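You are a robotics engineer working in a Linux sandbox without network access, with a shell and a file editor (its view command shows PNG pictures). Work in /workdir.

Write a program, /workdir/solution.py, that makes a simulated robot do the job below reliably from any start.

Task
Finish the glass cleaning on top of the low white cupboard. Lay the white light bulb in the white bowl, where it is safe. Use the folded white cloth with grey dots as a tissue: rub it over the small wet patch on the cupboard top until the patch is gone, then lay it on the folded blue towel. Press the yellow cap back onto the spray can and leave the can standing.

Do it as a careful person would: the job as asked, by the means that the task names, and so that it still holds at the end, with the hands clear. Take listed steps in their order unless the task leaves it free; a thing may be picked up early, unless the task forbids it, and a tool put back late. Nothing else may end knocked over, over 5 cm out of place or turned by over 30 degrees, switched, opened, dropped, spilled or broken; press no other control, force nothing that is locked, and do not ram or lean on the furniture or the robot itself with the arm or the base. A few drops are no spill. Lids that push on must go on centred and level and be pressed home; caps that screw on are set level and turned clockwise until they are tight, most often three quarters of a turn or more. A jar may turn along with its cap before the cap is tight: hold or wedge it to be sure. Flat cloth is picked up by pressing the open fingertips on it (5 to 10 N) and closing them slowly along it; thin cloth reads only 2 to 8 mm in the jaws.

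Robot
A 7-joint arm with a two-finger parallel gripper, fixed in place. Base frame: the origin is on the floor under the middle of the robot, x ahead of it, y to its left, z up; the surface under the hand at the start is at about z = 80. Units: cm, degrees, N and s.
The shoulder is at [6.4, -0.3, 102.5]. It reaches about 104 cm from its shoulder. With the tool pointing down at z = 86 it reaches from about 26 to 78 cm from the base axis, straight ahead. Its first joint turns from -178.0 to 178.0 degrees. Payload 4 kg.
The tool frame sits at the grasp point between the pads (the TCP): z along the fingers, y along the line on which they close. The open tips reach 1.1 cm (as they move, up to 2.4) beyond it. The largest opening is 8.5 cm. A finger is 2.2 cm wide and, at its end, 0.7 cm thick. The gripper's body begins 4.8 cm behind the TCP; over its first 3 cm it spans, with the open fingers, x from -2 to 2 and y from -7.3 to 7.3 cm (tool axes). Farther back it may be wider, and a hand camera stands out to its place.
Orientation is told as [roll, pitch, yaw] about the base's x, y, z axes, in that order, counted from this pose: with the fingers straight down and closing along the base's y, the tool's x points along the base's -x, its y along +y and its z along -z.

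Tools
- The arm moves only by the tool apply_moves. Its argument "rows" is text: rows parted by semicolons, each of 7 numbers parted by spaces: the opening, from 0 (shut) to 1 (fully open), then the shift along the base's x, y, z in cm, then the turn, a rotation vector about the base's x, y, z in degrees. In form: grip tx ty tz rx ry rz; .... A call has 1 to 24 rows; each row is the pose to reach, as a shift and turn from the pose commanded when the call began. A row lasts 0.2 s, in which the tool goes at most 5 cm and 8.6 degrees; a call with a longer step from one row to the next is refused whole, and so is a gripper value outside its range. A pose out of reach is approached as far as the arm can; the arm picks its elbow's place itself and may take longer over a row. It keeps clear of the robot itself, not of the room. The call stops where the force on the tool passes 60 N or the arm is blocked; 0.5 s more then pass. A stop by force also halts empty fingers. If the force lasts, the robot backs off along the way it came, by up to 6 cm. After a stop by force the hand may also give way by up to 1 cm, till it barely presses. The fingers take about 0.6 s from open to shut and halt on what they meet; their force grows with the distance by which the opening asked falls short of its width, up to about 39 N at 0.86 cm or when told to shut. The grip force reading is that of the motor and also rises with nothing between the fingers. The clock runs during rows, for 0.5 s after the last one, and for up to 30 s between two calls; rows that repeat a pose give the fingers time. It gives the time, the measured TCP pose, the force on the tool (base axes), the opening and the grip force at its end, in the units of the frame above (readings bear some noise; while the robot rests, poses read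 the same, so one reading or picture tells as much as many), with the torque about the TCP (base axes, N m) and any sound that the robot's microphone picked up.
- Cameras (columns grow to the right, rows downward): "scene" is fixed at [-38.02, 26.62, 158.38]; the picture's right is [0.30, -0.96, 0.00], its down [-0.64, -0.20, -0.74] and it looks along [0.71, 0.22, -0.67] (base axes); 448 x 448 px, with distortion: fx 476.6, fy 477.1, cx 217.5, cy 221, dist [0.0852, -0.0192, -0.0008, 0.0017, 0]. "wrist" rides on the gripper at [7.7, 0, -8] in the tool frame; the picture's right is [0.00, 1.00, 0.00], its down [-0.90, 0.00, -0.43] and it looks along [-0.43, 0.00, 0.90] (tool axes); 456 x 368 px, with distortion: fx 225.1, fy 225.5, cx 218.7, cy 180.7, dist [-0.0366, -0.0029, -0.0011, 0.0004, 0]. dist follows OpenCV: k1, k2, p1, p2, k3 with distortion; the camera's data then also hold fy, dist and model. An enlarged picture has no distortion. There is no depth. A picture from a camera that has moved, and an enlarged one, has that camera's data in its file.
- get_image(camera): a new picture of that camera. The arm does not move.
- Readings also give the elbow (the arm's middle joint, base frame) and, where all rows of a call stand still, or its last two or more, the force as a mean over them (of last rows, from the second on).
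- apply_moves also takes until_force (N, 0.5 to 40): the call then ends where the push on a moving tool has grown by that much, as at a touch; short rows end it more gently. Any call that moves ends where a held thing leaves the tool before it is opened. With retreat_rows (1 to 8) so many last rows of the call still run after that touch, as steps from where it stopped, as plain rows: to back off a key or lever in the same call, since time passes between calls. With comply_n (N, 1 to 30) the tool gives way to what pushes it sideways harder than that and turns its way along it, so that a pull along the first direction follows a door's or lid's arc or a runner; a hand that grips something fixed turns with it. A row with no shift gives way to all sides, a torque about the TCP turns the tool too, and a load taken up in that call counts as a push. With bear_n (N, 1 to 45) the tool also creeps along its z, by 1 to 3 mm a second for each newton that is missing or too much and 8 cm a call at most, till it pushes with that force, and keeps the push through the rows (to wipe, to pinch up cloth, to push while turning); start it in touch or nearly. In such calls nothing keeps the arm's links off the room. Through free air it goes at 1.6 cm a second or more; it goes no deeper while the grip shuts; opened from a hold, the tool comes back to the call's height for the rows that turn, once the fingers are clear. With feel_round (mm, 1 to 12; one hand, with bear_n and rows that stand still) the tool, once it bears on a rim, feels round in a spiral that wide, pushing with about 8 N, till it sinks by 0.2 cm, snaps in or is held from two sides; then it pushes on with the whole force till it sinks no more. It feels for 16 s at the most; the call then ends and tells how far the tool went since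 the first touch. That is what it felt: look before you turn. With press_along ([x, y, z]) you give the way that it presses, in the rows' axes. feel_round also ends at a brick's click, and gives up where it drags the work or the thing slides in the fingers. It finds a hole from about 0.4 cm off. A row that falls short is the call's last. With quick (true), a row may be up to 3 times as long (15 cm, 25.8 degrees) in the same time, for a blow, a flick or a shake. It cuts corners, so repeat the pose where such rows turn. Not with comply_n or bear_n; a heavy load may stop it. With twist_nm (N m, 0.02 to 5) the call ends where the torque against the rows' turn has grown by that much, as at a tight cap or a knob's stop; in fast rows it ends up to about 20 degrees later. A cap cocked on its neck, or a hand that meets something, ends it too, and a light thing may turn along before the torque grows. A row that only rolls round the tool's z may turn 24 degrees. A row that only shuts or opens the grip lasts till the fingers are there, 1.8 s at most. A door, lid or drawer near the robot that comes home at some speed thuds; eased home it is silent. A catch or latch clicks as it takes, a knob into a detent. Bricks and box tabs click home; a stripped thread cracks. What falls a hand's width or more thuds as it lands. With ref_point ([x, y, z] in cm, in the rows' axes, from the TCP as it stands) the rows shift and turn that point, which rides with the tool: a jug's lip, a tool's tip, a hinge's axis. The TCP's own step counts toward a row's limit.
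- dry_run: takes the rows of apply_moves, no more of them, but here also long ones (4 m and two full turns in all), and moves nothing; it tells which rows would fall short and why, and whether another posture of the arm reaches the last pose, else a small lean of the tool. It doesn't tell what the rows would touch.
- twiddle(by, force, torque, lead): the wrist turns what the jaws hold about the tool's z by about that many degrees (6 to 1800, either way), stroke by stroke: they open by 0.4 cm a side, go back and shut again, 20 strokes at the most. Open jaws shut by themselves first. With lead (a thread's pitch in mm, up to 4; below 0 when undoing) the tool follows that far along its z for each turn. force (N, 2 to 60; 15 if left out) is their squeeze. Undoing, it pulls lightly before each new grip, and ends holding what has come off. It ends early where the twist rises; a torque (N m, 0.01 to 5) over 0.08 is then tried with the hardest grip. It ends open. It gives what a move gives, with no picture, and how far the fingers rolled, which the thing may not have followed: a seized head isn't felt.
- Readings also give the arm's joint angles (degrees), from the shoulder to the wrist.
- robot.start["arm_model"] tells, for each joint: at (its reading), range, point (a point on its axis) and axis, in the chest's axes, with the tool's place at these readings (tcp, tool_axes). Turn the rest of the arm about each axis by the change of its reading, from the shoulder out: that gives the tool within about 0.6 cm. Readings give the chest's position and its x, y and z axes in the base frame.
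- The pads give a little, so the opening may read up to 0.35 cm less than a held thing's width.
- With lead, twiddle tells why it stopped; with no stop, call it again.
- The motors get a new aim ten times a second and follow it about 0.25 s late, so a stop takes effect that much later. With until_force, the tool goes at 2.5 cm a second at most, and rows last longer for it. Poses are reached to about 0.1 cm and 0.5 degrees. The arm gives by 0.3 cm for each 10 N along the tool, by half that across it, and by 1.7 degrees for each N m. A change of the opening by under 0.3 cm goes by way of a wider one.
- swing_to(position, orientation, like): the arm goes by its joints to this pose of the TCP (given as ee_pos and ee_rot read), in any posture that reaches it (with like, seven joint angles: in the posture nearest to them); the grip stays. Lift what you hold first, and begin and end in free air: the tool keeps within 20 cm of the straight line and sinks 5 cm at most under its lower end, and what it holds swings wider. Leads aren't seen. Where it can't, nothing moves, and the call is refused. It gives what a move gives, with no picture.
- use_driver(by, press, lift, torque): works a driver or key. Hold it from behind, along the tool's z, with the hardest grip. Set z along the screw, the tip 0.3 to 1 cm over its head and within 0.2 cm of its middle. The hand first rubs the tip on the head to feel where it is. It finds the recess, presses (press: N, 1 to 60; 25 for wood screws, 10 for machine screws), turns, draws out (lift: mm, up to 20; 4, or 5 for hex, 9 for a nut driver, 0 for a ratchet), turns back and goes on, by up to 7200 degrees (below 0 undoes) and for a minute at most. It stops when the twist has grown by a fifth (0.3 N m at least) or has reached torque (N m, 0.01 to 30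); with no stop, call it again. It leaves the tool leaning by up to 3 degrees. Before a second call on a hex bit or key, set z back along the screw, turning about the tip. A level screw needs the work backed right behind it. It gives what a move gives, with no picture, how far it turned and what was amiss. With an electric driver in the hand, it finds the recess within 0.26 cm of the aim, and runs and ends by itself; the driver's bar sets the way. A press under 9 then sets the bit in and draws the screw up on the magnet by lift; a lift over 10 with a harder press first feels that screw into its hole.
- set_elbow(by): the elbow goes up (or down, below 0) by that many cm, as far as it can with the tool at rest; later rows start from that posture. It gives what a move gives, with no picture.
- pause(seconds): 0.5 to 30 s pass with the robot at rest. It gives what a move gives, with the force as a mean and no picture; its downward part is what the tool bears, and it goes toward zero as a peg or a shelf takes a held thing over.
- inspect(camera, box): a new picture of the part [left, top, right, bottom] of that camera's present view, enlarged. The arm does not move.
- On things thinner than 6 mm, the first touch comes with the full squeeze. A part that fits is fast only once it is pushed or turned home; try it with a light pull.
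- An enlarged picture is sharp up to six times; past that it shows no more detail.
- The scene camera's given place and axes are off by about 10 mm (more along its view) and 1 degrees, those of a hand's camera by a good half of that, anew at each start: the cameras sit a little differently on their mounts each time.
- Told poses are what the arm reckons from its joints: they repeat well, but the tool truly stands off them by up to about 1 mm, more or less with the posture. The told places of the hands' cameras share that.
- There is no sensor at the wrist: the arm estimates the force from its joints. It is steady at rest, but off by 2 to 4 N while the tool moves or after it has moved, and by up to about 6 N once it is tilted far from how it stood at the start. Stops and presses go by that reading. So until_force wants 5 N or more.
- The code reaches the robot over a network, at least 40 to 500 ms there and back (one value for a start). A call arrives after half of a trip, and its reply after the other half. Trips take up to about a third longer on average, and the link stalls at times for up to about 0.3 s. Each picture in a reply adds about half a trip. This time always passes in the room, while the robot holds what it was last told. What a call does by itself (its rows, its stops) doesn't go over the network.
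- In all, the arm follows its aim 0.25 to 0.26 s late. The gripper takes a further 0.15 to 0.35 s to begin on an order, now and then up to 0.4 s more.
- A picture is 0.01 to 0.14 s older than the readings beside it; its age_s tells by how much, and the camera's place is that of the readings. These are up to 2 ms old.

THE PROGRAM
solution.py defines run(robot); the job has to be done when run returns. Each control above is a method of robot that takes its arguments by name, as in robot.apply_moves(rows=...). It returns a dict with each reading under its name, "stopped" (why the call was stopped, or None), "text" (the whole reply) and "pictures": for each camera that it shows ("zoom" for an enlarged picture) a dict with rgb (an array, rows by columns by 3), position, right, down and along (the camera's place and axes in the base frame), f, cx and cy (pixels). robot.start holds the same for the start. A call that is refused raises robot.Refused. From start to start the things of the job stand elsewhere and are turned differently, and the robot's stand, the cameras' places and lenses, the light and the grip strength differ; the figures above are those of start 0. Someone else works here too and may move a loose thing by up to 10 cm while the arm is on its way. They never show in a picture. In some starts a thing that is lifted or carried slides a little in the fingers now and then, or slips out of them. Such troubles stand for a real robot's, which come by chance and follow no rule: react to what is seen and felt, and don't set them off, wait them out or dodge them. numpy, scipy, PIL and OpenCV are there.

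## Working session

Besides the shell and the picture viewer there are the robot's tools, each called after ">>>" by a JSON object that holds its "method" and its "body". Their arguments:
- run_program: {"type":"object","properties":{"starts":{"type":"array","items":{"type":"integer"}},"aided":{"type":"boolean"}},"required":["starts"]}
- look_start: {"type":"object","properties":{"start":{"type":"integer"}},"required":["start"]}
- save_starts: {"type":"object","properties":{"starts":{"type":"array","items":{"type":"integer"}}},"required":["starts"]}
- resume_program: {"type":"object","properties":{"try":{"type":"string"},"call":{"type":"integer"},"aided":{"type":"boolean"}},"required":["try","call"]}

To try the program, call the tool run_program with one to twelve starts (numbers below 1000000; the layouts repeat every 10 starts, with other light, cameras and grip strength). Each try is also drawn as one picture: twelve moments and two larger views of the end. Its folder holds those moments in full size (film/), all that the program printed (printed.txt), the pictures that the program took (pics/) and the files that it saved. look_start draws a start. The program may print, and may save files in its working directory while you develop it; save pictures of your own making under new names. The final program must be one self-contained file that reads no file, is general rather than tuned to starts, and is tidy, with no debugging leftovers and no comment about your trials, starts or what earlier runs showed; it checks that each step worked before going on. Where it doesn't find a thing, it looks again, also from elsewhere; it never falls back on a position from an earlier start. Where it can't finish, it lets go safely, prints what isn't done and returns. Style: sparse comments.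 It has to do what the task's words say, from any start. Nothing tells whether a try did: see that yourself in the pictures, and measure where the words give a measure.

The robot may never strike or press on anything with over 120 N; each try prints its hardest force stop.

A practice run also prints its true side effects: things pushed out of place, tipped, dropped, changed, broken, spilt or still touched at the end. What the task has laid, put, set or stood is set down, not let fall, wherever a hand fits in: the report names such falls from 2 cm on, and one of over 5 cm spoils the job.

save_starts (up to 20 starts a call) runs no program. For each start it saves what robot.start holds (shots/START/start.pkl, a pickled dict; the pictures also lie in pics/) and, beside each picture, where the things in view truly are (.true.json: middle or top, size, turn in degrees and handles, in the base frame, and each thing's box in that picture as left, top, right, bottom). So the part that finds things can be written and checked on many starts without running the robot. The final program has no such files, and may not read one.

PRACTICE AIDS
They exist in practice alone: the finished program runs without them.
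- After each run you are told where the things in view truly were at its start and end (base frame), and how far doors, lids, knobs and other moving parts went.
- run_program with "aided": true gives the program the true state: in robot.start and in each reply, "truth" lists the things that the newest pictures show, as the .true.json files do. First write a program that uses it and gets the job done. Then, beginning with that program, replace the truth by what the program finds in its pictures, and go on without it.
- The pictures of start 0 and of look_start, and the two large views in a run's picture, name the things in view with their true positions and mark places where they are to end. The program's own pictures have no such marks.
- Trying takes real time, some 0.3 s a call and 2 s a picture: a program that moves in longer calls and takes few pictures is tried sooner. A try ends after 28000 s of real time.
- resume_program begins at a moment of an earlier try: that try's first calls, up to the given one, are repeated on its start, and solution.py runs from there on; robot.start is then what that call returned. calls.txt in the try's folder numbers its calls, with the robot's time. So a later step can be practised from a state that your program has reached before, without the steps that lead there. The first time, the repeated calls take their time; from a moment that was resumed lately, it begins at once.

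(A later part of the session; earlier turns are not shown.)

```bash
cd /workdir && cat dev/p2a_view.py dev/p2b_mount.py dev/p2c_find.py
```

```text
def blur(image, sigma):
    return cv2.GaussianBlur(image, (0, 0), sigma)


def dottedness(light, scale):
    """How thickly grey spots on white, a cm wide at this many pixels to the cm, lie round each pixel."""
    smooth = blur(light, 0.4 * scale)
    xx, xy, yy = (cv2.Sobel(smooth, -1, 2 - k, k) * scale ** 2 / 4 for k in range(3))
    hollow = (xx + yy) / 2 - np.hypot((xx - yy) / 2, xy)
    return blur(np.clip(hollow / 0.04 - 0.5, 0, 1) * (ndimage.minimum_filter(light, int(3 * scale)) > 0.4), scale)


def grain(light):
    """The direction of the edges round each pixel, as the cosine and sine of twice its angle, times its clearness."""
    x, y = cv2.Sobel(light, -1, 1, 0) / 8, cv2.Sobel(light, -1, 0, 1) / 8
    power = x * x + y * y
    power = blur(power, 1.2) + 2.0 * np.median(power) + 1e-5
    return blur(x * x - y * y, 1.2) / power, blur(2 * x * y, 1.2) / power


class View:
    """A picture of the wrist camera, white-balanced and split into the qualities that tell the things apart."""

    def __init__(self, picture, arm):
        self.picture, self.tool, self.width = picture, arm.pose, arm.width
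        rgb = blur(picture["rgb"].astype(np.float32), 0.7)
        rgb /= np.median(rgb[rgb[..., 2] >= np.median(rgb[..., 2])], 0) + 1e-3
        light, scale = rgb.mean(2), float(picture["f"] / (picture["position"][2] - TOP_Z))
        real, imaginary = grain(light)
        self.raw = {"light": light, "warm": rgb[..., 0] - rgb[..., 2], "dotted": dottedness(light, scale),
                    "grain": real, "slant": imaginary}
        self.channels = self.raw
        self.remount(np.zeros(6))

    def remount(self, mount):
        """Corrects the camera's place by a shift and a turn about the TCP, both in the tool frame."""
        at, rot = self.tool
        twist = Rotation.from_rotvec(rot @ mount[3:], degrees=True).as_matrix()
        self.at = at + twist @ (self.picture["position"] - at) + rot @ mount[:3]
        self.axes = np.array([self.picture[side] for side in ("right", "down", "along")]) @ twist.T

    def hide(self, solid, filled=True):
        """Takes what lies within the outline of these points out of sight, or only that outline."""
        mask = np.zeros(self.raw["light"].shape, np.uint8)
        cv2.drawContours(mask, [cv2.convexHull(self.pixels(solid).astype(np.int32))], 0, 1, -1 if filled else 2)
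        hidden = cv2.dilate(mask, np.ones((7, 7))) > 0
        self.channels = {name: np.where(hidden, np.float32("nan"), image) for name, image in self.channels.items()}

    def hide_fingers(self):
        for box, side in itertools.product(finger_boxes(self.width), (1, -1)):
            self.hide(self.tool[0] + (grid(*box).T * [1, side, 1]) @ self.tool[1].T)

    def pixels(self, p):
        picture = self.picture
        x, y, z = np.moveaxis(((p - self.at) @ self.axes.T).astype(np.float32), -1, 0)
        x, y = (np.clip(part / np.maximum(z, 0.1), -1.8, 1.8) for part in (x, y))
        k1, k2, p1, p2, k3 = map(float, picture.get("dist", np.zeros(5)))
        r2 = x * x + y * y
        scale = 1 + r2 * (k1 + r2 * (k2 + r2 * k3)) + 2 * p1 * y + 2 * p2 * x
        return np.stack([picture["cx"] + picture["f"] * (x * scale + p2 * r2),
                         picture["cy"] + picture.get("fy", picture["f"]) * (y * scale + p1 * r2)], -1)

    def sample(self, channel, p):
        """The channel where these points show; NaN where they are out of sight."""
        px = self.pixels(p).astype(np.float32)
        values = cv2.remap(self.channels[channel], px.reshape(-1, px.shape[-2], 2), None, cv2.INTER_LINEAR,
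                           borderValue=np.nan)
        return values.reshape(px.shape[:-1])

    def shows(self, p):
        return np.isfinite(self.sample("light", p[None])[0])

    def exceeds(self, channel, points, others, contrast):
        """From -1 to 1: how clearly the channel is higher at the points than at the others."""
        return np.tanh((self.sample(channel, points) - self.sample(channel, others)) / contrast)

    def edge(self, channel, points, offsets, contrast):
        return self.exceeds(channel, points - offsets, points + offsets, contrast)

    def outline(self, points, normals):
        """From -1 to 1: how clearly an edge or a line of any shade runs through the points, across their normals."""
        across = unit(self.pixels(points + 0.2 * normals) - self.pixels(points))
        x, y = across[..., 0], across[..., 1]
        return self.sample("grain", points) * (x * x - y * y) + self.sample("slant", points) * 2 * x * y


def agreement(evidence, share=0.7):
    """The mean of what is in sight, lessened where that is under the given share."""
    return np.nansum(evidence, -1) / np.maximum(np.isfinite(evidence).sum(-1), share * evidence.shape[-1])


def best_of(score, trials, reach, count=1):
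    scores = [score(part, reach) for part in np.array_split(trials, len(trials) // 2000 + 1)]
    return trials[np.argsort(-np.concatenate(scores))[:count]]


def climb(score, guess, spread, reaches, count=100):
    """Raises score(trials, reach) by drawing trials round the best ones, looking ever closer at the edges."""
    rng = np.random.default_rng(0)
    mean, shape = np.array(guess, float), np.diag(np.square(spread))
    for reach in reaches:
        best = best_of(score, np.vstack([mean, rng.multivariate_normal(mean, shape, count)]), reach, count // 8)
        shape = 0.3 * shape + 0.7 * (best - mean).T @ (best - mean) / len(best)
        mean = best.mean(0)
    return mean, score(mean[None], reaches[-1])[0]


def find_mount(views):
    """How the camera sits on the hand, from the outline of the open fingers, which is the same in all views."""
    view = copy.copy(views[0])
    view.channels = {"light": np.max([other.raw["light"] for other in views], 0)}
    view.remount(np.zeros(6))
    points = np.concatenate([np.linspace(a, b, count) for a, b, _, count in FINGER_EDGES])
    normals = np.concatenate([[normal] * count for _, _, normal, count in FINGER_EDGES])
    points, normals = (np.concatenate([half, half * [1, -1, 1]]) for half in (points, normals))
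    at, rot = view.tool

    def score(mounts, reach):
        seen = (points - mounts[:, None, :3]) @ Rotation.from_rotvec(mounts[:, 3:], degrees=True).as_matrix()
        evidence = -view.edge("light", at + seen @ rot.T, reach * normals @ rot.T, 0.7)
        return agreement(evidence, 1.0) - 0.0015 * (mounts[:, 3:] ** 2).sum(1)

    guess, = best_of(score, grid(*[np.arange(-2.0, 2.1, 0.25)] * 3, [0], [0], [0]).T, 0.2)
    return climb(score, guess, [0.2] * 3 + [0.6] * 3, [0.2] * 3 + [0.12] * 4 + [0.08] * 14, 400)[0]


def find_top(views, shoulder):
    """The light top round the blue towel, from its outline. Trials are its angle and the shoulder's u and v."""
    half = np.array([TOP_DEPTH, TOP_LENGTH, 0.0]) / 2
    outline, normals = rectangle(half, 14)

    def score(trials, reach):
        axes = np.swapaxes(turn(UP, trials[:, 0]), 1, 2)
        points = at_height(shoulder + (outline + half - np.pad(trials[:, None, 1:], [(0, 0), (0, 0), (0, 1)])) @ axes, TOP_Z)
        return agreement(np.hstack([view.edge("light", points, reach * normals @ axes, 0.15) for view in views]), 0.5)

    spots = at_height(shoulder + disc(90.0, 2000), TOP_Z)
    blue = np.max([agreement(blue_signs(view, spots[:, None], UP, 0.0)) for view in views], 0)
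    towel = spots[np.argmax(blue)] - shoulder
    trials = grid(bearing(towel) + np.arange(-75.0, 76.0, 3.0), np.arange(-45.0, -8.0, 1.5), np.arange(0.0, 81.0, 2.0)).T
    trials = trials[(np.abs((towel @ turn(UP, trials[:, 0]))[:, :2] + trials[:, 1:] - half[:2]) < half[:2] - 2.0).all(1)]
    fits = [climb(score, guess, [1.5, 1.0, 1.5], [1.2] * 3 + [0.8] * 3 + [0.5] * 6) for guess in best_of(score, trials, 1.5, 6)]
    (turned, u, v), quality = max(fits, key=lambda fit: fit[1])
    return Top(shoulder - u * heading(turned) - v * heading(turned + 90.0), turned), quality * (blue.max() > 0.6)


# Each of the following gives the evidence for a thing at each of several places, turned along the axis beside it.

def turned_along(points, axis):
    return points[:, :1] * axis + points[:, 1:2] * np.cross(UP, axis)


def ridge(view, points, offsets, contrast):
    return np.mean([view.exceeds("light", points, points + side * offsets, contrast) for side in (1, -1)], 0)


def blue_signs(view, at, axis, reach):
    return np.tanh(-view.sample("warm", at + disc(7.5, 30) + 4.0 * UP) / 0.15)


def towel_signs(view, at, axis, reach):
    outline, normals = (turned_along(part, axis) for part in rectangle([11.0, 8.15], 9))
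    return -view.edge("warm", at + outline + 4.0 * UP, (0.3 + reach) * normals, 0.15)


def cap_signs(view, at, axis, reach):
    """The cap shows its far edge at its top and its near edge at its foot."""
    outline = at + 2.72 * ring(24)
    far = ((outline - view.at) * ring(24)).sum(-1, keepdims=True) > 0
    return view.edge("warm", outline + np.where(far, 2.55, -2.55) * UP, (0.1 + reach) * ring(24), 0.2)


def lying_cap_signs(view, at, axis, reach):
    """Its two flanks, and of each end the half of the rim that stands against the top."""
    side = unit(np.cross(axis, at - view.at))
    near, arc = np.cross(axis, side), heading(np.linspace(-70.0, 70.0, 6))
    signs = []
    for way in (1, -1):
        end = at + way * 2.58 * axis
        facing = np.sign(((view.at - end) * way * axis).sum(-1, keepdims=True))
        rim = end + 2.78 * (arc[:, 1:2] * side - facing * arc[:, :1] * near)
        flank = at + np.linspace(-2.1, 2.1, 6)[:, None] * axis + way * 2.78 * side
        signs += [view.edge("warm", rim, way * (0.1 + reach) * axis, 0.2),
                  view.edge("warm", flank, way * (0.1 + reach) * side, 0.2)]
    return np.concatenate(signs, -1)


def band_signs(view, at, axis, reach):
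    """The yellow bands at the can's foot and shoulder, on the side toward the camera."""
    near = heading(bearing(view.at - at) + np.linspace(-80.0, 80.0, 11))
    wall = at + CAN_RADIUS * near
    foot = view.exceeds("warm", wall + 1.2 * UP - 0.3 * reach * near, wall + reach * near, 0.15)
    band = [view.exceeds("warm", wall + 16.1 * UP, wall + 16.1 * UP + side * (0.4 + reach) * (near - UP), 0.15)
            for side in (1, -1)]
    return np.concatenate([foot, np.minimum(*band)], -1)


def valve_signs(view, at, axis, reach):
    """From above: the dark groove between the white nozzle and the bright rim round it."""
    groove = at + 1.22 * ring(16) + 18.3 * UP
    rim = view.exceeds("light", groove + (0.2 + 0.3 * reach) * ring(16), groove, 0.25)
    nozzle = view.exceeds("light", at + 0.45 * ring(16) + 19.3 * UP, groove, 0.25)
    return np.minimum(rim, nozzle)


def bowl_signs(view, at, axis, reach):
    """The light rim, and the dark ring round the floor."""
    rim = ridge(view, at + 9.33 * ring(48) + 8.25 * UP, (0.2 + reach) * ring(48), 0.05)
    return np.concatenate([rim, -ridge(view, at + 3.85 * ring(12) + 1.1 * UP, 0.7 * ring(12), 0.05)], -1)


def pattern_signs(view, at, axis, reach):
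    return view.sample("dotted", at + disc(7.5, 40) + CLOTH_THICK * UP)


def cloth_signs(view, at, axis, reach):
    """The grey dots, the edges of the upper layer and the lower one, which stands out on one side."""
    at, axis = at + CLOTH_THICK * UP, axis @ turn(UP, 2.7).T
    lattice = 2.77 * grid(np.arange(-2.5, 3.0), np.arange(-2.0, 3.0), [0.0]).T + [-0.15, 1.1, 0.0]
    dots, inward = at + turned_along(lattice, axis), -np.sign(lattice[:, :1]) * axis
    darker = [view.exceeds("light", dots + 1.38 * side, dots, 0.05)
              for side in (inward, np.cross(UP, axis), np.cross(axis, UP))]
    outline, normals = rectangle([7.7, 7.2], 7)
    outline = np.vstack([outline + [0.05, 0.7, 0.0], np.linspace([-2.0, -7.3, -1.0], [5.5, -8.4, -1.0], 7)])
    edges = view.outline(at + turned_along(outline, axis), turned_along(np.vstack([normals, normals[-7:]]), axis))
    return np.concatenate([np.min(darker, 0), edges], -1)


def glass_edge(view, points, normals, reach):
    """Glass has a thin light rim with a shade outside it."""
    return (view.outline(points, normals) + view.edge("light", points, (0.05 + 0.4 * reach) * normals, 0.05)) / 2


def globe_signs(view, at, axis, reach):
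    first, second = cross_axes(unit(at - view.at))
    normals = ring(20)[:, :1] * first + ring(20)[:, 1:2] * second
    return glass_edge(view, at + (GLOBE + 0.13) * normals, normals, reach)


def bulb_signs(view, at, axis, reach):
    """The outline of the glass, and the thread, which is darker than the neck."""
    sight = unit(at - view.at)
    side = unit(np.cross(axis, sight))
    arc = heading(np.linspace(-90.0, 90.0, 15))
    dome = arc[:, :1] * np.cross(sight, side) + arc[:, 1:2] * side
    along = np.tile(np.linspace(-0.8, -4.7, 7), 2)[:, None]
    flank = np.repeat([1.0, -1.0], 7)[:, None] * side
    neck = at + along * axis + (np.interp(along, *BULB[::-1].T) + 0.17) * flank
    thread = at + np.tile(np.linspace(-6.1, -7.1, 7), 2)[:, None] * axis + 0.95 * flank
    return np.concatenate([glass_edge(view, at + (GLOBE + 0.13) * dome + 0.2 * arc[:, :1] ** 2 * axis, dome, reach),
                           glass_edge(view, neck, flank - 0.25 * axis, reach),
                           (view.exceeds("light", thread + 2.3 * axis, thread, 0.1)
                            + view.outline(thread + 0.35 * flank, flank)) / 2], -1)


def wet_signs(view, at, axis, reach):
    """Water makes the top darker and bluer."""
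    inner, outer = at + 1.6 * ring(16), at + 4.0 * ring(16)
    return np.minimum(view.exceeds("warm", outer, inner, 0.02), view.exceeds("light", outer, inner, 0.08))


# A rough test goes first for things that have a front. Share: how much of the thing has to be in sight.
Finder = namedtuple("Finder", "name signs rough step share least")
FINDERS = [Finder("cap", cap_signs, None, 0.6, 0.8, 0.6),
           Finder("can", band_signs, None, 0.5, 0.65, 0.55),
           Finder("bowl", bowl_signs, None, 0.5, 0.6, 0.36),
           Finder("bulb", bulb_signs, globe_signs, 0.4, 1.0, 0.62),
           Finder("cloth", cloth_signs, pattern_signs, 0.6, 0.85, 0.34),
           Finder("towel", towel_signs, blue_signs, 1.5, 0.8, 0.6),
           Finder("patch", wet_signs, None, 0.6, 0.9, 0.7)]
VALVE = Finder("can", valve_signs, None, 0.2, 1.0, 0.72)
CRUMPLED_CLOTH = Finder("cloth", cloth_signs, pattern_signs, 0.6, 0.85, 0.19)
TOWEL_CORNER = Finder("towel", towel_signs, None, 0.8, 0.35, 0.55)


def hull(name, thing):
    """Points round a thing, within whose outline it hides what is behind it."""
    if name in ("towel", "cloth"):
        half, height = (TOWEL_HALF - 0.5, 4.5) if name == "towel" else ([7.6, 7.6], CLOTH_THICK)
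        foot = thing.at + turned_along(rectangle(half, 3)[0], thing.axis)
        return np.concatenate([foot, foot + height * UP])
    profile = {"cap": CAP, "bulb": BULB, "bowl": [(8.25, 9.33)],
               "can": [(0.0, CAN_RADIUS), (CAN_SEAT, CAN_RADIUS), (CAN_HEIGHT, 1.0)]}[name]
    return revolved(thing.at, thing.axis if name in ("cap", "bulb") else UP, profile, 24)


def locate(view, world, finder, near=None, within=14.0):
    """Where the view best agrees with a thing, anywhere on the top or near where it was; and how well it does."""
    def score(trials, reach, signs=finder.signs):
        at, axis = world.resting(finder.name, trials)
        return agreement(signs(view, at[:, None], axis[:, None], reach), finder.share)

    step = finder.step
    trials = world.top.place(*grid(np.arange(1.0, TOP_DEPTH - 1.0, step), np.arange(1.0, TOP_LENGTH - 1.0, step)), 0.0)
    if near:
        trials = at_height(trials[norm(trials - flat(near.at)) < within], bearing(near.axis))
    if finder.rough:
        spots = best_of(lambda trials, reach: score(trials, reach, finder.rough), trials, step, 250)
        trials = (spots[:, None] + np.outer(np.arange(0.0, 360.0, 6.0), UP)).reshape(-1, 3)
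    spread = np.array([step, step, 6.0 if finder.rough else 0.0]) / 2
    jitter = spread * np.random.default_rng(0).uniform(-1, 1, (12, 3))
    trials = (best_of(score, trials, step, 100)[:, None] + jitter).reshape(-1, 3)
    trial, quality = climb(score, best_of(score, trials, 0.7 * step)[0], spread, step * np.linspace(0.7, 0.3, 7))
    at, axis = world.resting(finder.name, trial[None])
    return Thing(at[0], axis[0]), quality


def locate_lying_cap(views, near, bearings):
    """The cap on its side, near this place and one of these bearings; and how well the views agree with that."""
    def score(trials, reach):
        at, axis = at_height(trials, near[2] + 0.2)[:, None], heading(trials[:, 2])[:, None]
        return agreement(np.hstack([lying_cap_signs(view, at, axis, reach) for view in views]))

    shifts = grid(*[np.arange(-1.2, 1.3, 0.3)] * 2, [-10.0, 0.0, 10.0]).T
    guesses = [best_of(score, at_height(near, turned) + shifts, 0.15)[0] for turned in bearings]
    fits = [climb(score, guess, [0.2, 0.2, 4.0], np.linspace(0.15, 0.0, 7)) for guess in guesses]
    trial, quality = max(fits, key=lambda fit: fit[1])
    return Thing(at_height(trial, near[2] + 0.2), heading(trial[2])), quality


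def cap_posture(view, cap):
    """The cap as it stands or lies under the camera. Its axis points to its closed end; lying, it keeps its sense."""
    lying, quality = locate_lying_cap([view], cap.at, bearing(cap.axis) + np.arange(-75.0, 91.0, 15.0))
    if quality > agreement(cap_signs(view, cap.at, UP, 0.0)):
        return lying
    face = view.sample("light", cap.at + CAP_HEIGHT / 2 * UP + disc(2.2, 60))
    around = view.sample("light", at_height(cap.at, TOP_Z) + 4.5 * ring(24))
    return Thing(cap.at, -UP if np.nanpercentile(face, 15) < 0.43 * np.nanmedian(around) else UP)


def locate_held_cap(view, guess):
    """The centre of the level cap between the fingers, from the size and place of its outline."""
    def score(centres, reach):
        return agreement(cap_signs(view, centres[:, None], UP, reach - 0.1), 1.0)

    return climb(score, guess, [0.4, 0.4, 0.4], [0.8, 0.6, 0.5, 0.4, 0.3, 0.2] + [0.12] * 6)


def wettest(view, patch):
    """The spot round the patch that is the bluest against the dry top, and by how much; NaN if it is out of sight."""
    spots = patch.at + disc(4.5, 150)
    dry = np.nanmedian(view.sample("warm", patch.at + 5.5 * ring(40)))
    tint = dry - view.sample("warm", spots[:, None] + disc(0.5, 12)).mean(1)
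    tint[np.isnan(tint) & (norm(spots - patch.at) > 3.0)] = 0.0
    return Thing(spots[np.argmax(tint)]), tint.max()
```

```bash
cd /workdir && cat dev/p3_plan.py; cat tmp/ed.py tmp/lib.py tmp/fits.py tmp/calls.py
```

```text
class Top:
    """The cupboard top: u runs from the front edge to the wall, v from the right end to the left."""

    def __init__(self, corner, angle):
        self.corner, self.angle = flat(corner), angle
        self.axes = np.array([heading(angle), heading(angle + 90.0), UP])

    def place(self, u, v, z=TOP_Z):
        return self.corner + np.stack(np.broadcast_arrays(u, v, z), -1) @ self.axes

    def local(self, p):
        return (p - self.corner) @ self.axes.T

    def margin(self, p):
        u, v = self.local(p)[..., 0], self.local(p)[..., 1]
        return np.minimum(np.minimum(u, TOP_DEPTH - u), np.minimum(v, TOP_LENGTH - v))

    def run_out(self, start, along, margin):
        """How far one can go from a point till one comes this near to the edge ahead."""
        steps = np.arange(0.0, 100.0, 0.25)
        return steps[self.margin(start + steps[:, None] * along) >= margin].max(initial=0.0)


def outside(*excess):
    """Signed distance from a box or a cylinder, given how far a point exceeds each of its bounds."""
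    excess = np.stack(excess)
    return np.sqrt((np.maximum(excess, 0) ** 2).sum(0)) + np.minimum(excess.max(0), 0)


def distance_to(name, thing, p):
    d = p - thing.at
    r, z = norm(d[..., :2]), p[..., 2] - TOP_Z
    if name == "can":
        return outside(r - CAN_RADIUS, z - CAN_HEIGHT)
    if name == "cap":
        along = d @ thing.axis
        return outside(norm(d - along[..., None] * thing.axis) - CAP_RADIUS, np.abs(along) - CAP_HEIGHT / 2)
    if name == "bulb":
        along = np.clip(d @ thing.axis, -6.3, 0.0)
        return norm(d - along[..., None] * thing.axis) - np.interp(along, [-6.3, -4.0, 0.0], [1.4, 1.6, GLOBE])
    if name == "bowl":
        fine = np.linspace(0, len(BOWL) - 1, 21)
        wall = np.stack([np.interp(fine, np.arange(len(BOWL)), column) for column in BOWL.T], -1)
        gap = outside(r - BOWL_RADIUS, z - BOWL_HEIGHT)
        hollow = (r < BOWL[-1, 1]) & (z < 16) & (z > np.interp(r, BOWL[:, 1], BOWL[:, 0]))
        gap[hollow] = np.hypot(z[hollow, None] - wall[:, 0], r[hollow, None] - wall[:, 1]).min(-1)
        return gap
    half, height = (TOWEL_HALF, TOWEL_HEIGHT) if name == "towel" else ((CLOTH_HALF, CLOTH_HALF), CLOTH_THICK)
    across = np.cross(UP, thing.axis)
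    return outside(np.abs(d @ thing.axis) - half[0], np.abs(d @ across) - half[1], z - height)


class World:
    """Where things were last seen, and how near a pose of the hand comes to them."""

    def __init__(self, start):
        model = start["arm_model"]
        joints = np.array(model["point"]) + start["chest position"]
        self.shoulder = joints[1]
        self.upper_arm, self.forearm = norm(joints[3] - joints[1]), norm(joints[5] - joints[3])
        self.hand = norm(np.array(model["tcp"]) - model["point"][5])
        self.top = None
        self.things = {}
        self.rng = np.random.default_rng(0)

    def outward(self, p):
        return bearing(p - self.shoulder)

    def support(self, p, skip=None):
        """The height of the top under each point, with the towel and the cloth where they lie."""
        z = np.full(p.shape[:-1], TOP_Z)
        for name, height in (("towel", TOWEL_HEIGHT), ("cloth", CLOTH_THICK)):
            if name in self.things and name != skip:
                z += height * (distance_to(name, self.things[name], at_height(p, TOP_Z)) < -0.8)
        return z

    def resting(self, name, trials):
        """The place and axis that a thing has when it rests at each (x, y, bearing), on whatever is there."""
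        at, axis = at_height(trials, TOP_Z), heading(trials[:, 2])

        def over(other, within):
            return other in self.things and norm(flat(at - self.things[other].at)) < within

        if name in ("cloth", "bulb", "cap"):
            at[:, 2] = self.support(at, name)
        if name == "cap":
            at[:, 2] += CAP_HEIGHT / 2 + CAN_SEAT * over("can", 2.5)
            return at, 0.0 * axis + UP
        if name == "bulb":
            along, radius = BULB[[7, 8, 11]].T
            at[:, 2] += GLOBE
            neck = self.support(at[:, None] + along[:, None] * axis[:, None]) + radius
            rise = ((neck - at[:, 2:]) / along).min(1).clip(-0.7, 0.5)
            in_bowl = over("bowl", 7.0)
            at[:, 2] += 1.1 * in_bowl
            axis = unit(axis + np.outer(1.1 * rise - 0.14 * in_bowl, UP))
        return at, axis

    def gaps(self, at, rot, shape, skip=()):
        """The least distance from each obstacle, for each of several poses."""
        p = at[:, None] + shape @ np.swapaxes(rot, 1, 2)
        gaps = {"robot": outside(norm((p - self.shoulder)[..., :2]) - 10.0, p[..., 2] - 110.0)}
        if self.top is None:
            gaps["top"] = p[..., 2] - TOP_Z - CAN_HEIGHT
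        else:
            u, v, z = np.moveaxis(self.top.local(p), -1, 0)
            middle = np.abs(v - TOP_LENGTH / 2)
            gaps["top"] = outside(-u, middle - TOP_LENGTH / 2, z - TOP_Z)
            gaps["handles"] = outside(-u - 4.0, middle - 8.0, z - TOP_Z + 5.0)
            gaps["wall"] = np.minimum(TOP_DEPTH + 1.0 - u, TOP_LENGTH + 16.0 - v)
            gaps["rack"] = outside(-u, v + 2.0, z - TOP_Z - 4.0)
            for name, thing in self.things.items():
                if name not in skip and name != "patch":
                    gaps[name] = distance_to(name, thing, p)
        return {name: gap.min(1) for name, gap in gaps.items() if name not in skip}

    def clearance(self, at, rot, shape, skip=()):
        return np.min(list(self.gaps(at, rot, shape, skip).values()), 0)

    def spare(self, at, rot):
        """Room left, roughly in cm, in the arm's reach, in its wrist joints and from the mast, with the elbow up."""
        fingers = rot[..., 2]
        wrist = at - self.hand * fingers
        length, along = norm(wrist - self.shoulder), unit(wrist - self.shoulder)
        lift = unit(UP - along * along[..., 2:])
        cosine = np.clip((self.forearm ** 2 + length ** 2 - self.upper_arm ** 2) / (2 * self.forearm * length), -1, 1)
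        forearm = along * cosine[..., None] - lift * np.sqrt(1 - cosine ** 2)[..., None]
        elbow, hinge = wrist - self.forearm * forearm, unit(np.cross(fingers, forearm))
        twist, bend, roll = angle(hinge, np.cross(along, lift)), angle(forearm, fingers), angle(hinge, rot[..., 1])
        links = np.array([a + part * (b - a) for a, b in ((self.shoulder, elbow), (elbow, wrist), (wrist, at))
                          for part in (0.25, 0.5, 0.75, 1.0)])
        head = np.maximum(np.abs(links - MAST_HEAD) - [0.0, 4.5, 0.0], 0)
        return np.min([self.upper_arm + self.forearm - 1.0 - length, length - 26.5,
                       norm(flat(wrist - self.shoulder)) - 15.0,
                       norm(flat(links - MAST)).min(0) - 9.5, norm(head).min(0) - 13.5,
                       (112.0 - bend) / 4, (bend - 10.0) / 4, (150.0 - roll) / 4, (150.0 - twist) / 4], 0)

    def route(self, start, goal, shape, skip, keep_low, room):
        """A short clear way from one pose to another, by a search over scattered way points; None if none is found."""
        ends = np.array([start[0], goal[0]]), np.array([start[1], goal[1]])
        end_gaps = self.gaps(*ends, shape, skip)
        least_spare = min(0.5, self.spare(*ends).min() - 0.3)

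        def clear(at, rot):
            slack = 0.15 * norm(at[:, None] - ends[0]) - 0.15
            gaps = self.gaps(at, rot, shape, skip)
            fine = [gaps[name] >= np.minimum(room, (end_gaps[name] + slack).min(1)) for name in gaps]
            return np.all(fine, 0) & (self.spare(at, rot) >= least_spare)

        def passable(a, b):
            at, rot = trace([a, b], 2.0, 7.0)
            return all(clear(at[k::3], rot[k::3]).all() for k in range(min(3, len(at))))

        if passable(start, goal):
            return [start, goal]
        rng = self.rng
        part = rng.uniform(-0.4, 1.4, 700).clip(0, 1)
        at, rot = between(start, goal, part)
        at += rng.uniform([-1, -1, -0.1], [1, 1, 1], at.shape) * rng.choice([5.0, 10.0, 17.0, 28.0], (len(at), 1))
        keep = np.flatnonzero(clear(at, rot))[:200]
        poses = [start, goal, *zip(at[keep], rot[keep])]
        at = np.array([pose[0] for pose in poses])
        cost = norm(at[:, None] - at) + 0.5 * keep_low * np.abs(at[:, None, 2] - at[:, 2]) + 2.0
        queue, reached = [(0.0, 0.0, [0])], set()
        for _ in range(900):
            while queue and queue[0][2][-1] in reached:
                heapq.heappop(queue)
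            if not queue:
                break
            _, spent, path = heapq.heappop(queue)
            last = path[-1]
            if last and not passable(poses[path[-2]], poses[last]):
                continue
            if last == 1:
                return [poses[k] for k in path]
            reached.add(last)
            for k, total in enumerate(spent + cost[last]):
                detour = 0.02 * cost[last, k] ** 2 * (k != 1)
                heapq.heappush(queue, (total + detour + 1.5 * cost[k, 1] * (k != 1), total, path + [k]))
        return None


class Arm:
    def __init__(self, robot):
        self.robot = robot
        self.opening = 1.0
        self.load = None
        self.heard = ""
        self.take(robot.start)

    def take(self, reply):
        self.joints = reply["joint angles"]
        self.at = np.array(reply["ee_pos"], float)
        self.rot = Rotation.from_euler("xyz", reply["ee_rot"], degrees=True).as_matrix() @ TOOL_DOWN
        self.width = reply["gripper_width"]
        self.heard += str(reply.get("heard") or "")
        if self.load is not None and self.width < self.opening * OPEN + 0.35:
            self.load = None
            raise Failure("it slipped out of the fingers")
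        return reply["stopped"] or ""

    @property
    def pose(self):
        return self.at, self.rot

    def send(self, at, rot, openings=None, **options):
        """Passes through the given poses; returns why the robot stopped, if it did."""
        openings = np.full(len(at), self.opening) if openings is None else openings
        origin, done = self.pose, 0
        for _ in range(len(at) // 24 + 8):
            part = slice(done, done + 24)
            shifts = flat(at[part] - origin[0]) if "bear_n" in options else at[part] - origin[0]
            turns = Rotation.from_matrix(rot[part] @ origin[1].T).as_rotvec(degrees=True)
            rows = np.column_stack([openings[part], shifts, turns])
            text = "; ".join(" ".join(f"{value:.3f}" for value in row) for row in rows)
            self.opening = float(rows[-1, 0])
            stopped = self.take(self.robot.apply_moves(rows=text, **options))
            if "left the tool" in stopped:
                origin, done = self.pose, done + int(re.search(r"row (\d+)", stopped + " row 1")[1]) - 1
            elif stopped or done + 24 >= len(at):
                break
            else:
                origin, done = (at[part][-1], rot[part][-1]), done + 24
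        return stopped

    def follow(self, poses, step=2.0, **options):
        at, rot = trace([self.pose, *poses], step, 7.0)
        return self.send(np.concatenate([at, at[-1:]]), np.concatenate([rot, rot[-1:]]), **options)

    def line(self, at, rot=None, step=2.0, **options):
        return self.follow([(at, self.rot if rot is None else rot)], step, **options)

    def stay(self, rows, openings=None, **options):
        return self.send(np.array([self.at] * rows), np.array([self.rot] * rows), openings, **options)

    def grip(self, width, rows=1):
        self.load = None
        openings = np.linspace(self.opening, np.clip(width / OPEN, 0, 1), rows + 1)[1:]
        self.stay(rows + 1, np.append(openings, openings[-1]))

    def swing(self, at, rot, like):
        orientation = Rotation.from_matrix(rot @ TOOL_DOWN.T).as_euler("xyz", degrees=True)
        self.take(self.robot.swing_to(position=at.tolist(), orientation=orientation.tolist(), like=like))

    def raise_elbow(self):
        self.take(self.robot.set_elbow(by=30.0))

    def reaches(self, at, rot, within=1.0):
        return norm(self.at - at) < within and angle_between(self.rot, rot) < 4.0

    def wound_up(self):
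        _, _, swivel, _, twist, bend, roll = self.joints
        return bend < 0 or max(abs(swivel), abs(twist), abs(roll)) > 120
def sub(path, old, new):
    path='/workdir/dev/'+path+'.py'; s=open(path).read()
    assert s.count(old)==1, (path, old, s.count(old))
    open(path,'w').write(s.replace(old,new))
def between(path, a, b, new):
    path='/workdir/dev/'+path+'.py'; s=open(path).read()
    assert s.count(a)==1, (path, a, s.count(a))
    i=s.index(a); j=s.index(b,i+1) if b else len(s)
    open(path,'w').write(s[:i]+new+s[j:])
import pickle,sys,glob,time,os,json
from types import SimpleNamespace as NS
sys.path.insert(0,'/workdir/tmp'); from mont import mont
for f in ['p1_base','p2a_view','p2b_mount','p2c_find','p3_plan','p4_job']: exec(open(f'/workdir/dev/{f}.py').read())
np.set_printoptions(linewidth=200,suppress=True,precision=2)
_s=open('/workdir/dev/spy.py').read(); exec(_s[_s.index('def true_thing'):_s.index('SPY=')])
def arm_of(l): return NS(pose=(np.array(l['pos']),Rotation.from_euler('xyz',l['ee_rot'],degrees=True).as_matrix()@TOOL_DOWN),width=l['w'])
def load(run):
    D=pickle.load(open(glob.glob(f'/workdir/runs/{run}*/log.pkl')[0],'rb')); W=World(D['start']); W.top=Top(*D['top']); D['W']=W
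    for l in D['log']: l['things']={n:true_thing(n,t) for n,t in l['tr'].items()}
    return D
def view_of(D,i,fingers=True):
    l=D['log'][i]; v=View(l['pic'],arm_of(l)); v.remount(D['mount'])
    if fingers: v.hide_fingers()
    return v
def bgr(v,gain=1.3): return np.clip(v.picture['rgb'][:,:,::-1]*gain,0,255).astype(np.uint8).copy()
def dots(im,v,p,col=(0,0,255),S=1):
    for x,y in v.pixels(np.reshape(p,(-1,3))): cv2.circle(im,(int(round(((x+.5)*S-.5)*16)),int(round(((y+.5)*S-.5)*16))),14,col,-1,cv2.LINE_AA,4)
# usage: fits.py out cols run:i,j ...
exec(open('/workdir/tmp/lib.py').read())
ims=[]; LEAST={(f.signs.__name__,f.share):f.least for f in FINDERS+[VALVE,TOWEL_CORNER]}
for a in sys.argv[3:]:
    run,_,idx=a.partition(':'); D=load(run)
    for i in ([j for x in idx.split(',') for j in (range(int(x.split('-')[0]),int(x.split('-')[-1])+1))] if idx else range(len(D['log']))):
        l=D['log'][i]; v=view_of(D,i); im=bgr(v); y=30
        cv2.putText(im,f"{run.split('start')[-1]}:{i} c{l['n']} {l['tag']}",(5,14),0,0.45,(0,0,255),1)
        for n,sg,share,near,at,axis,q in l['fits']:
            least=LEAST.get((sg,share),0.5)
            if q>least-0.15:
                dots(im,v,hull(n,Thing(at,axis)) if n!='patch' else at+2*ring(12),(0,200,0) if q>least else (0,0,255))
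            cv2.putText(im,f"{sg[:-6]} {q:.2f}",(5,y),0,0.4,(0,160,0) if q>least else (0,0,255),1); y+=13
        ims.append(im)
cv2.imwrite(sys.argv[1],mont(ims,int(sys.argv[2])))
import sys,pickle,numpy as np
D=pickle.load(open(f'/workdir/runs/{sys.argv[1]}/log.pkl','rb')); a,b=int(sys.argv[2]),int(sys.argv[3]); things=sys.argv[4:]
skip=('stopped', 'text', 'clock', 'ee_pos', 'ee_rot', 'wrist_force', 'moment', 'gripper_width', 'grip_force', 'joint angles', 'elbow', 'chest position', 'chest axes', 'truth', 'pictures', 'arm_model',"joints allow a turn about the tool's z of",'mean force')
for c in D['calls']:
    if a<=c['n']<=b:
        r=c['r']; kw=dict(c['kw']); rows=kw.pop('rows','').split(';')
        t=' '.join(f"{n}:{c['tr'][n]['centre']},{c['tr'][n]['yaw']:.0f},{c['tr'][n]['tilt']}" for n in things if n in c['tr'])
        if 'ee_pos' not in r: print(c['n'],c['name'],t); continue
        print(c['n'],r['clock'],len(rows),[round(float(x),1) for x in rows[-1].split()],kw or '',r['ee_pos'],'F',r['wrist_force'],'w',r['gripper_width'],r['grip_force'],'' if things else ('q',[round(x) for x in r['joint angles']]),(r['stopped'] or '')[:45],{k:str(v)[:150] for k,v in r.items() if k not in skip and not k.startswith('stopped')} or '',t)
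```

```bash
cd /workdir && ls runs | tail -20; for s in 232 233; do cat runs/026*start$s*/printed.txt | cut -c1-200 | head -60; done
```

```text
024_start211
024_start212
024_start213
024_start214
024_start216
024_start218
025_start213
025_start218
025_start219
025_start220
025_start224
025_start227
026_start230
026_start231
026_start232
026_start233
026_start234
026_start237
026_start238
026_start239
find_top ok call 11 pic 5 t 16.9 cpu 8
   {'cap': [32.9, 36.1], 'can': [34.5, 51.3], 'bowl': [33.3, 14.9], 'bulb': [37.6, 75.8], 'cloth': [12.4, 47.4], 'towel': [12.2, 20.2], 'patch': [14.7, 65.6]}
  SHIFT bulb [37.5 75.8 82.9] -> [32.3 70.6 82.9] call 13
  spot bulb pic 6 err 0.2 at [37.7 75.9 82.9] from [32.3 70.6 82.9]
stow_bulb ok call 30 pic 10 t 60.3 cpu 5
  SHIFT cloth [12.7 47.5 80. ] -> [14.3 54.5 80. ] call 32
  spot cloth pic 11 err 0.1 at [13.4 57.4 80. ] from [14.7 65.6 80. ]
wipe ok call 81 pic 18 t 178.0 cpu 5
  spot cloth pic 20 err 0.2 at [ 8.2 60.2 80. ] from [ 4.8 66.4 80. ]
  SHIFT towel [11.7 21.1 80. ] -> [15.7 26.1 80. ] call 113
lay_cloth: the towel is not where it was seen
   call 115 ['lay_cloth:1329', 'bring:1596', 'bring:1046'] [ 31.19  33.49 102.06] 2.05
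  MOVED cloth [1.9, 61.3, 83.6] 113.0 -> [1.5, 60.5, 81.0] 116.0 0 call 120 hand [0.91, 48.81, 87.8]
  spot towel pic 24 err 0.9 at [12.1 20.1 80. ] from [15.7 26.1 80. ]
  spot cloth pic 25 err 0.2 at [11.9 65.4 80. ] from [ 5.7 66.4 80. ]
  MOVED cloth [34.0, 27.9, 88.1] 88.0 -> [33.9, 27.1, 86.5] 88.0 0 call 161 hand [26.59, 15.63, 97.43]
lay_cloth ok call 165 pic 31 t 386.5 cpu 8
  SHIFT cap [33.1 36.  82.6] -> [28.9 40.7 82.6] call 168
  spot cap pic 33 err 0.1 at [33.1 35.8 82.6] from [28.9 40.7 82.6]
  SHIFT can [34.6 51.3 80. ] -> [36.2 44.4 80. ] call 176
fit_cap: the can is not where it was seen
   call 178 ['fit_cap:1470', 'bring:1596', 'bring:1046'] [ 30.94  56.23 104.24] 5.68
  not seen can pic 36 [0.49]
  spot can pic 39 err 0.1 at [34.7 51.3 80. ] from [36.2 44.4 80. ]
  not seen can pic 40 [0.2]
  not seen can pic 44 [0.22]
fit_cap: cannot find the can
   call 200 ['fit_cap:1455', 'find:1015'] [ 30.1   58.25 105.84] 8.51
  not seen can pic 45 [0.18]
  not seen can pic 49 [0.21]
  not seen can pic 53 [0.22]
fit_cap: cannot find the can
   call 219 ['fit_cap:1455', 'find:1015'] [ 30.11  58.34 105.74] 8.51
  not seen can pic 54 [0.2]
  not seen can pic 58 [0.22]
  not seen can pic 62 [0.22]
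fit_cap: cannot find the can
   call 238 ['fit_cap:1455', 'find:1015'] [ 30.13  58.36 105.81] 8.51
  not seen can pic 63 [0.17]
  not seen can pic 67 [0.23]
  not seen can pic 71 [0.23]
fit_cap: cannot find the can
   call 257 ['fit_cap:1455', 'find:1015'] [ 30.11  58.38 105.82] 8.51
  not seen can pic 72 [0.17]
  not seen can pic 76 [0.21]
  not seen can pic 80 [0.22]
fit_cap: cannot find the can
   call 276 ['fit_cap:1455', 'find:1015'] [ 30.14  58.22 105.84] 8.51
fit_cap FAILED call 277 pic 81 t 538.8 cpu 16
  not seen can pic 84 [0.18]
  not seen can pic 88 [0.22]
  not seen can pic 92 [0.22]
fit_cap: cannot find the can
   call 301 ['fit_cap:1455', 'find:1015'] [ 30.08  58.31 105.79] 8.51
  not seen can pic 93 [0.2]
  not seen can pic 97 [0.21]
  not seen can pic 101 [0.23]
fit_cap: cannot find the can
   call 320 ['fit_cap:1455', 'find:1015'] [ 30.07  58.28 105.8 ] 8.51
  not seen can pic 102 [0.18]
find_top ok call 10 pic 5 t 14.6 cpu 7
   {'cap': [32.7, 36.5], 'can': [26.8, 46.1], 'bowl': [33.0, 15.3], 'bulb': [26.1, 63.5], 'cloth': [12.9, 44.1], 'towel': [11.8, 21.6], 'patch': [14.8, 66.0]}
  SHIFT bulb [26.2 63.4 82.9] -> [24.7 73.  82.9] call 12
  spot bulb pic 6 err 0.4 at [26.3 63.2 82.9] from [24.7 73.  82.9]
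stow_bulb ok call 29 pic 10 t 61.2 cpu 5
  SHIFT cloth [13.1 46.4 80. ] -> [14.4 53.7 80. ] call 31
  spot cloth pic 11 err 0.1 at [13.7 58.5 80. ] from [14.8 66.  80. ]
  spot cloth pic 15 err 0.1 at [ 9.8 54.9 80. ] from [11.5 50.  80. ]
wipe ok call 82 pic 18 t 188.5 cpu 4
  spot cloth pic 20 err 0.2 at [ 6.1 59.8 80. ] from [ 4.6 67.  80. ]
  SHIFT towel [11.5 21.6 80. ] -> [10.2 17.1 80. ] call 101
  MOVED cloth [32.7, 34.4, 88.2] -166.0 -> [34.1, 33.6, 86.5] -169.0 0 call 110 hand [28.06, 19.23, 96.47]
lay_cloth ok call 114 pic 24 t 273.9 cpu 3
  SHIFT cap [32.9 36.5 82.6] -> [36.7 41.1 82.6] call 117
  spot cap pic 26 err 0.4 at [32.7 36.2 82.6] from [36.7 41.1 82.6]
  SHIFT can [27.  46.3 80. ] -> [33.8 45.3 80. ] call 127
fit_cap: the can is not where it was seen
   call 129 ['fit_cap:1470', 'bring:1596', 'bring:1046'] [ 29.42  61.83 104.34] 5.68
  not seen can pic 29 [0.16]
  spot can pic 32 err 0.4 at [27.  46.6 80. ] from [33.8 45.3 80. ]
  not seen can pic 33 [0.17]
  not seen can pic 37 [0.23]
fit_cap: cannot find the can
   call 151 ['fit_cap:1455', 'find:1015'] [ 28.93  56.43 105.86] 8.48
  not seen can pic 38 [0.17]
  not seen can pic 42 [0.19]
  not seen can pic 46 [0.23]
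fit_cap: cannot find the can
   call 170 ['fit_cap:1455', 'find:1015'] [ 28.86  56.47 105.82] 8.48
  not seen can pic 47 [0.17]
  not seen can pic 51 [0.15]
  not seen can pic 55 [0.23]
fit_cap: cannot find the can
   call 189 ['fit_cap:1455', 'find:1015'] [ 28.92  56.47 105.79] 8.48
  not seen can pic 56 [0.17]
  not seen can pic 60 [0.18]
  not seen can pic 64 [0.22]
fit_cap: cannot find the can
   call 208 ['fit_cap:1455', 'find:1015'] [ 28.97  56.31 105.93] 8.48
  not seen can pic 65 [0.16]
  not seen can pic 69 [0.17]
  not seen can pic 73 [0.24]
fit_cap: cannot find the can
   call 227 ['fit_cap:1455', 'find:1015'] [ 29.07  56.32 105.86] 8.48
fit_cap FAILED call 228 pic 74 t 442.0 cpu 20
  not seen can pic 77 [0.16]
  not seen can pic 81 [0.19]
  not seen can pic 85 [0.23]
fit_cap: cannot find the can
   call 252 ['fit_cap:1455', 'find:1015'] [ 29.03  56.41 105.8 ] 8.48
  not seen can pic 86 [0.2]
  not seen can pic 90 [0.18]
  not seen can pic 94 [0.23]
fit_cap: cannot find the can
   call 271 ['fit_cap:1455', 'find:1015'] [ 29.01  56.35 105.89] 8.48
  not seen can pic 95 [0.18]
  not seen can pic 99 [0.17]
  not seen can pic 103 [0.24]
fit_cap: cannot find the can
   call 290 ['fit_cap:1455', 'find:1015'] [ 29.03  56.4  105.86] 8.48
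```

```bash
cd /workdir && export OMP_NUM_THREADS=1 && python3 tmp/fits.py tmp/a.png 4 026_start232:34-40,44 026_start233:27-29,33 && echo ok
```

```text
ok
```

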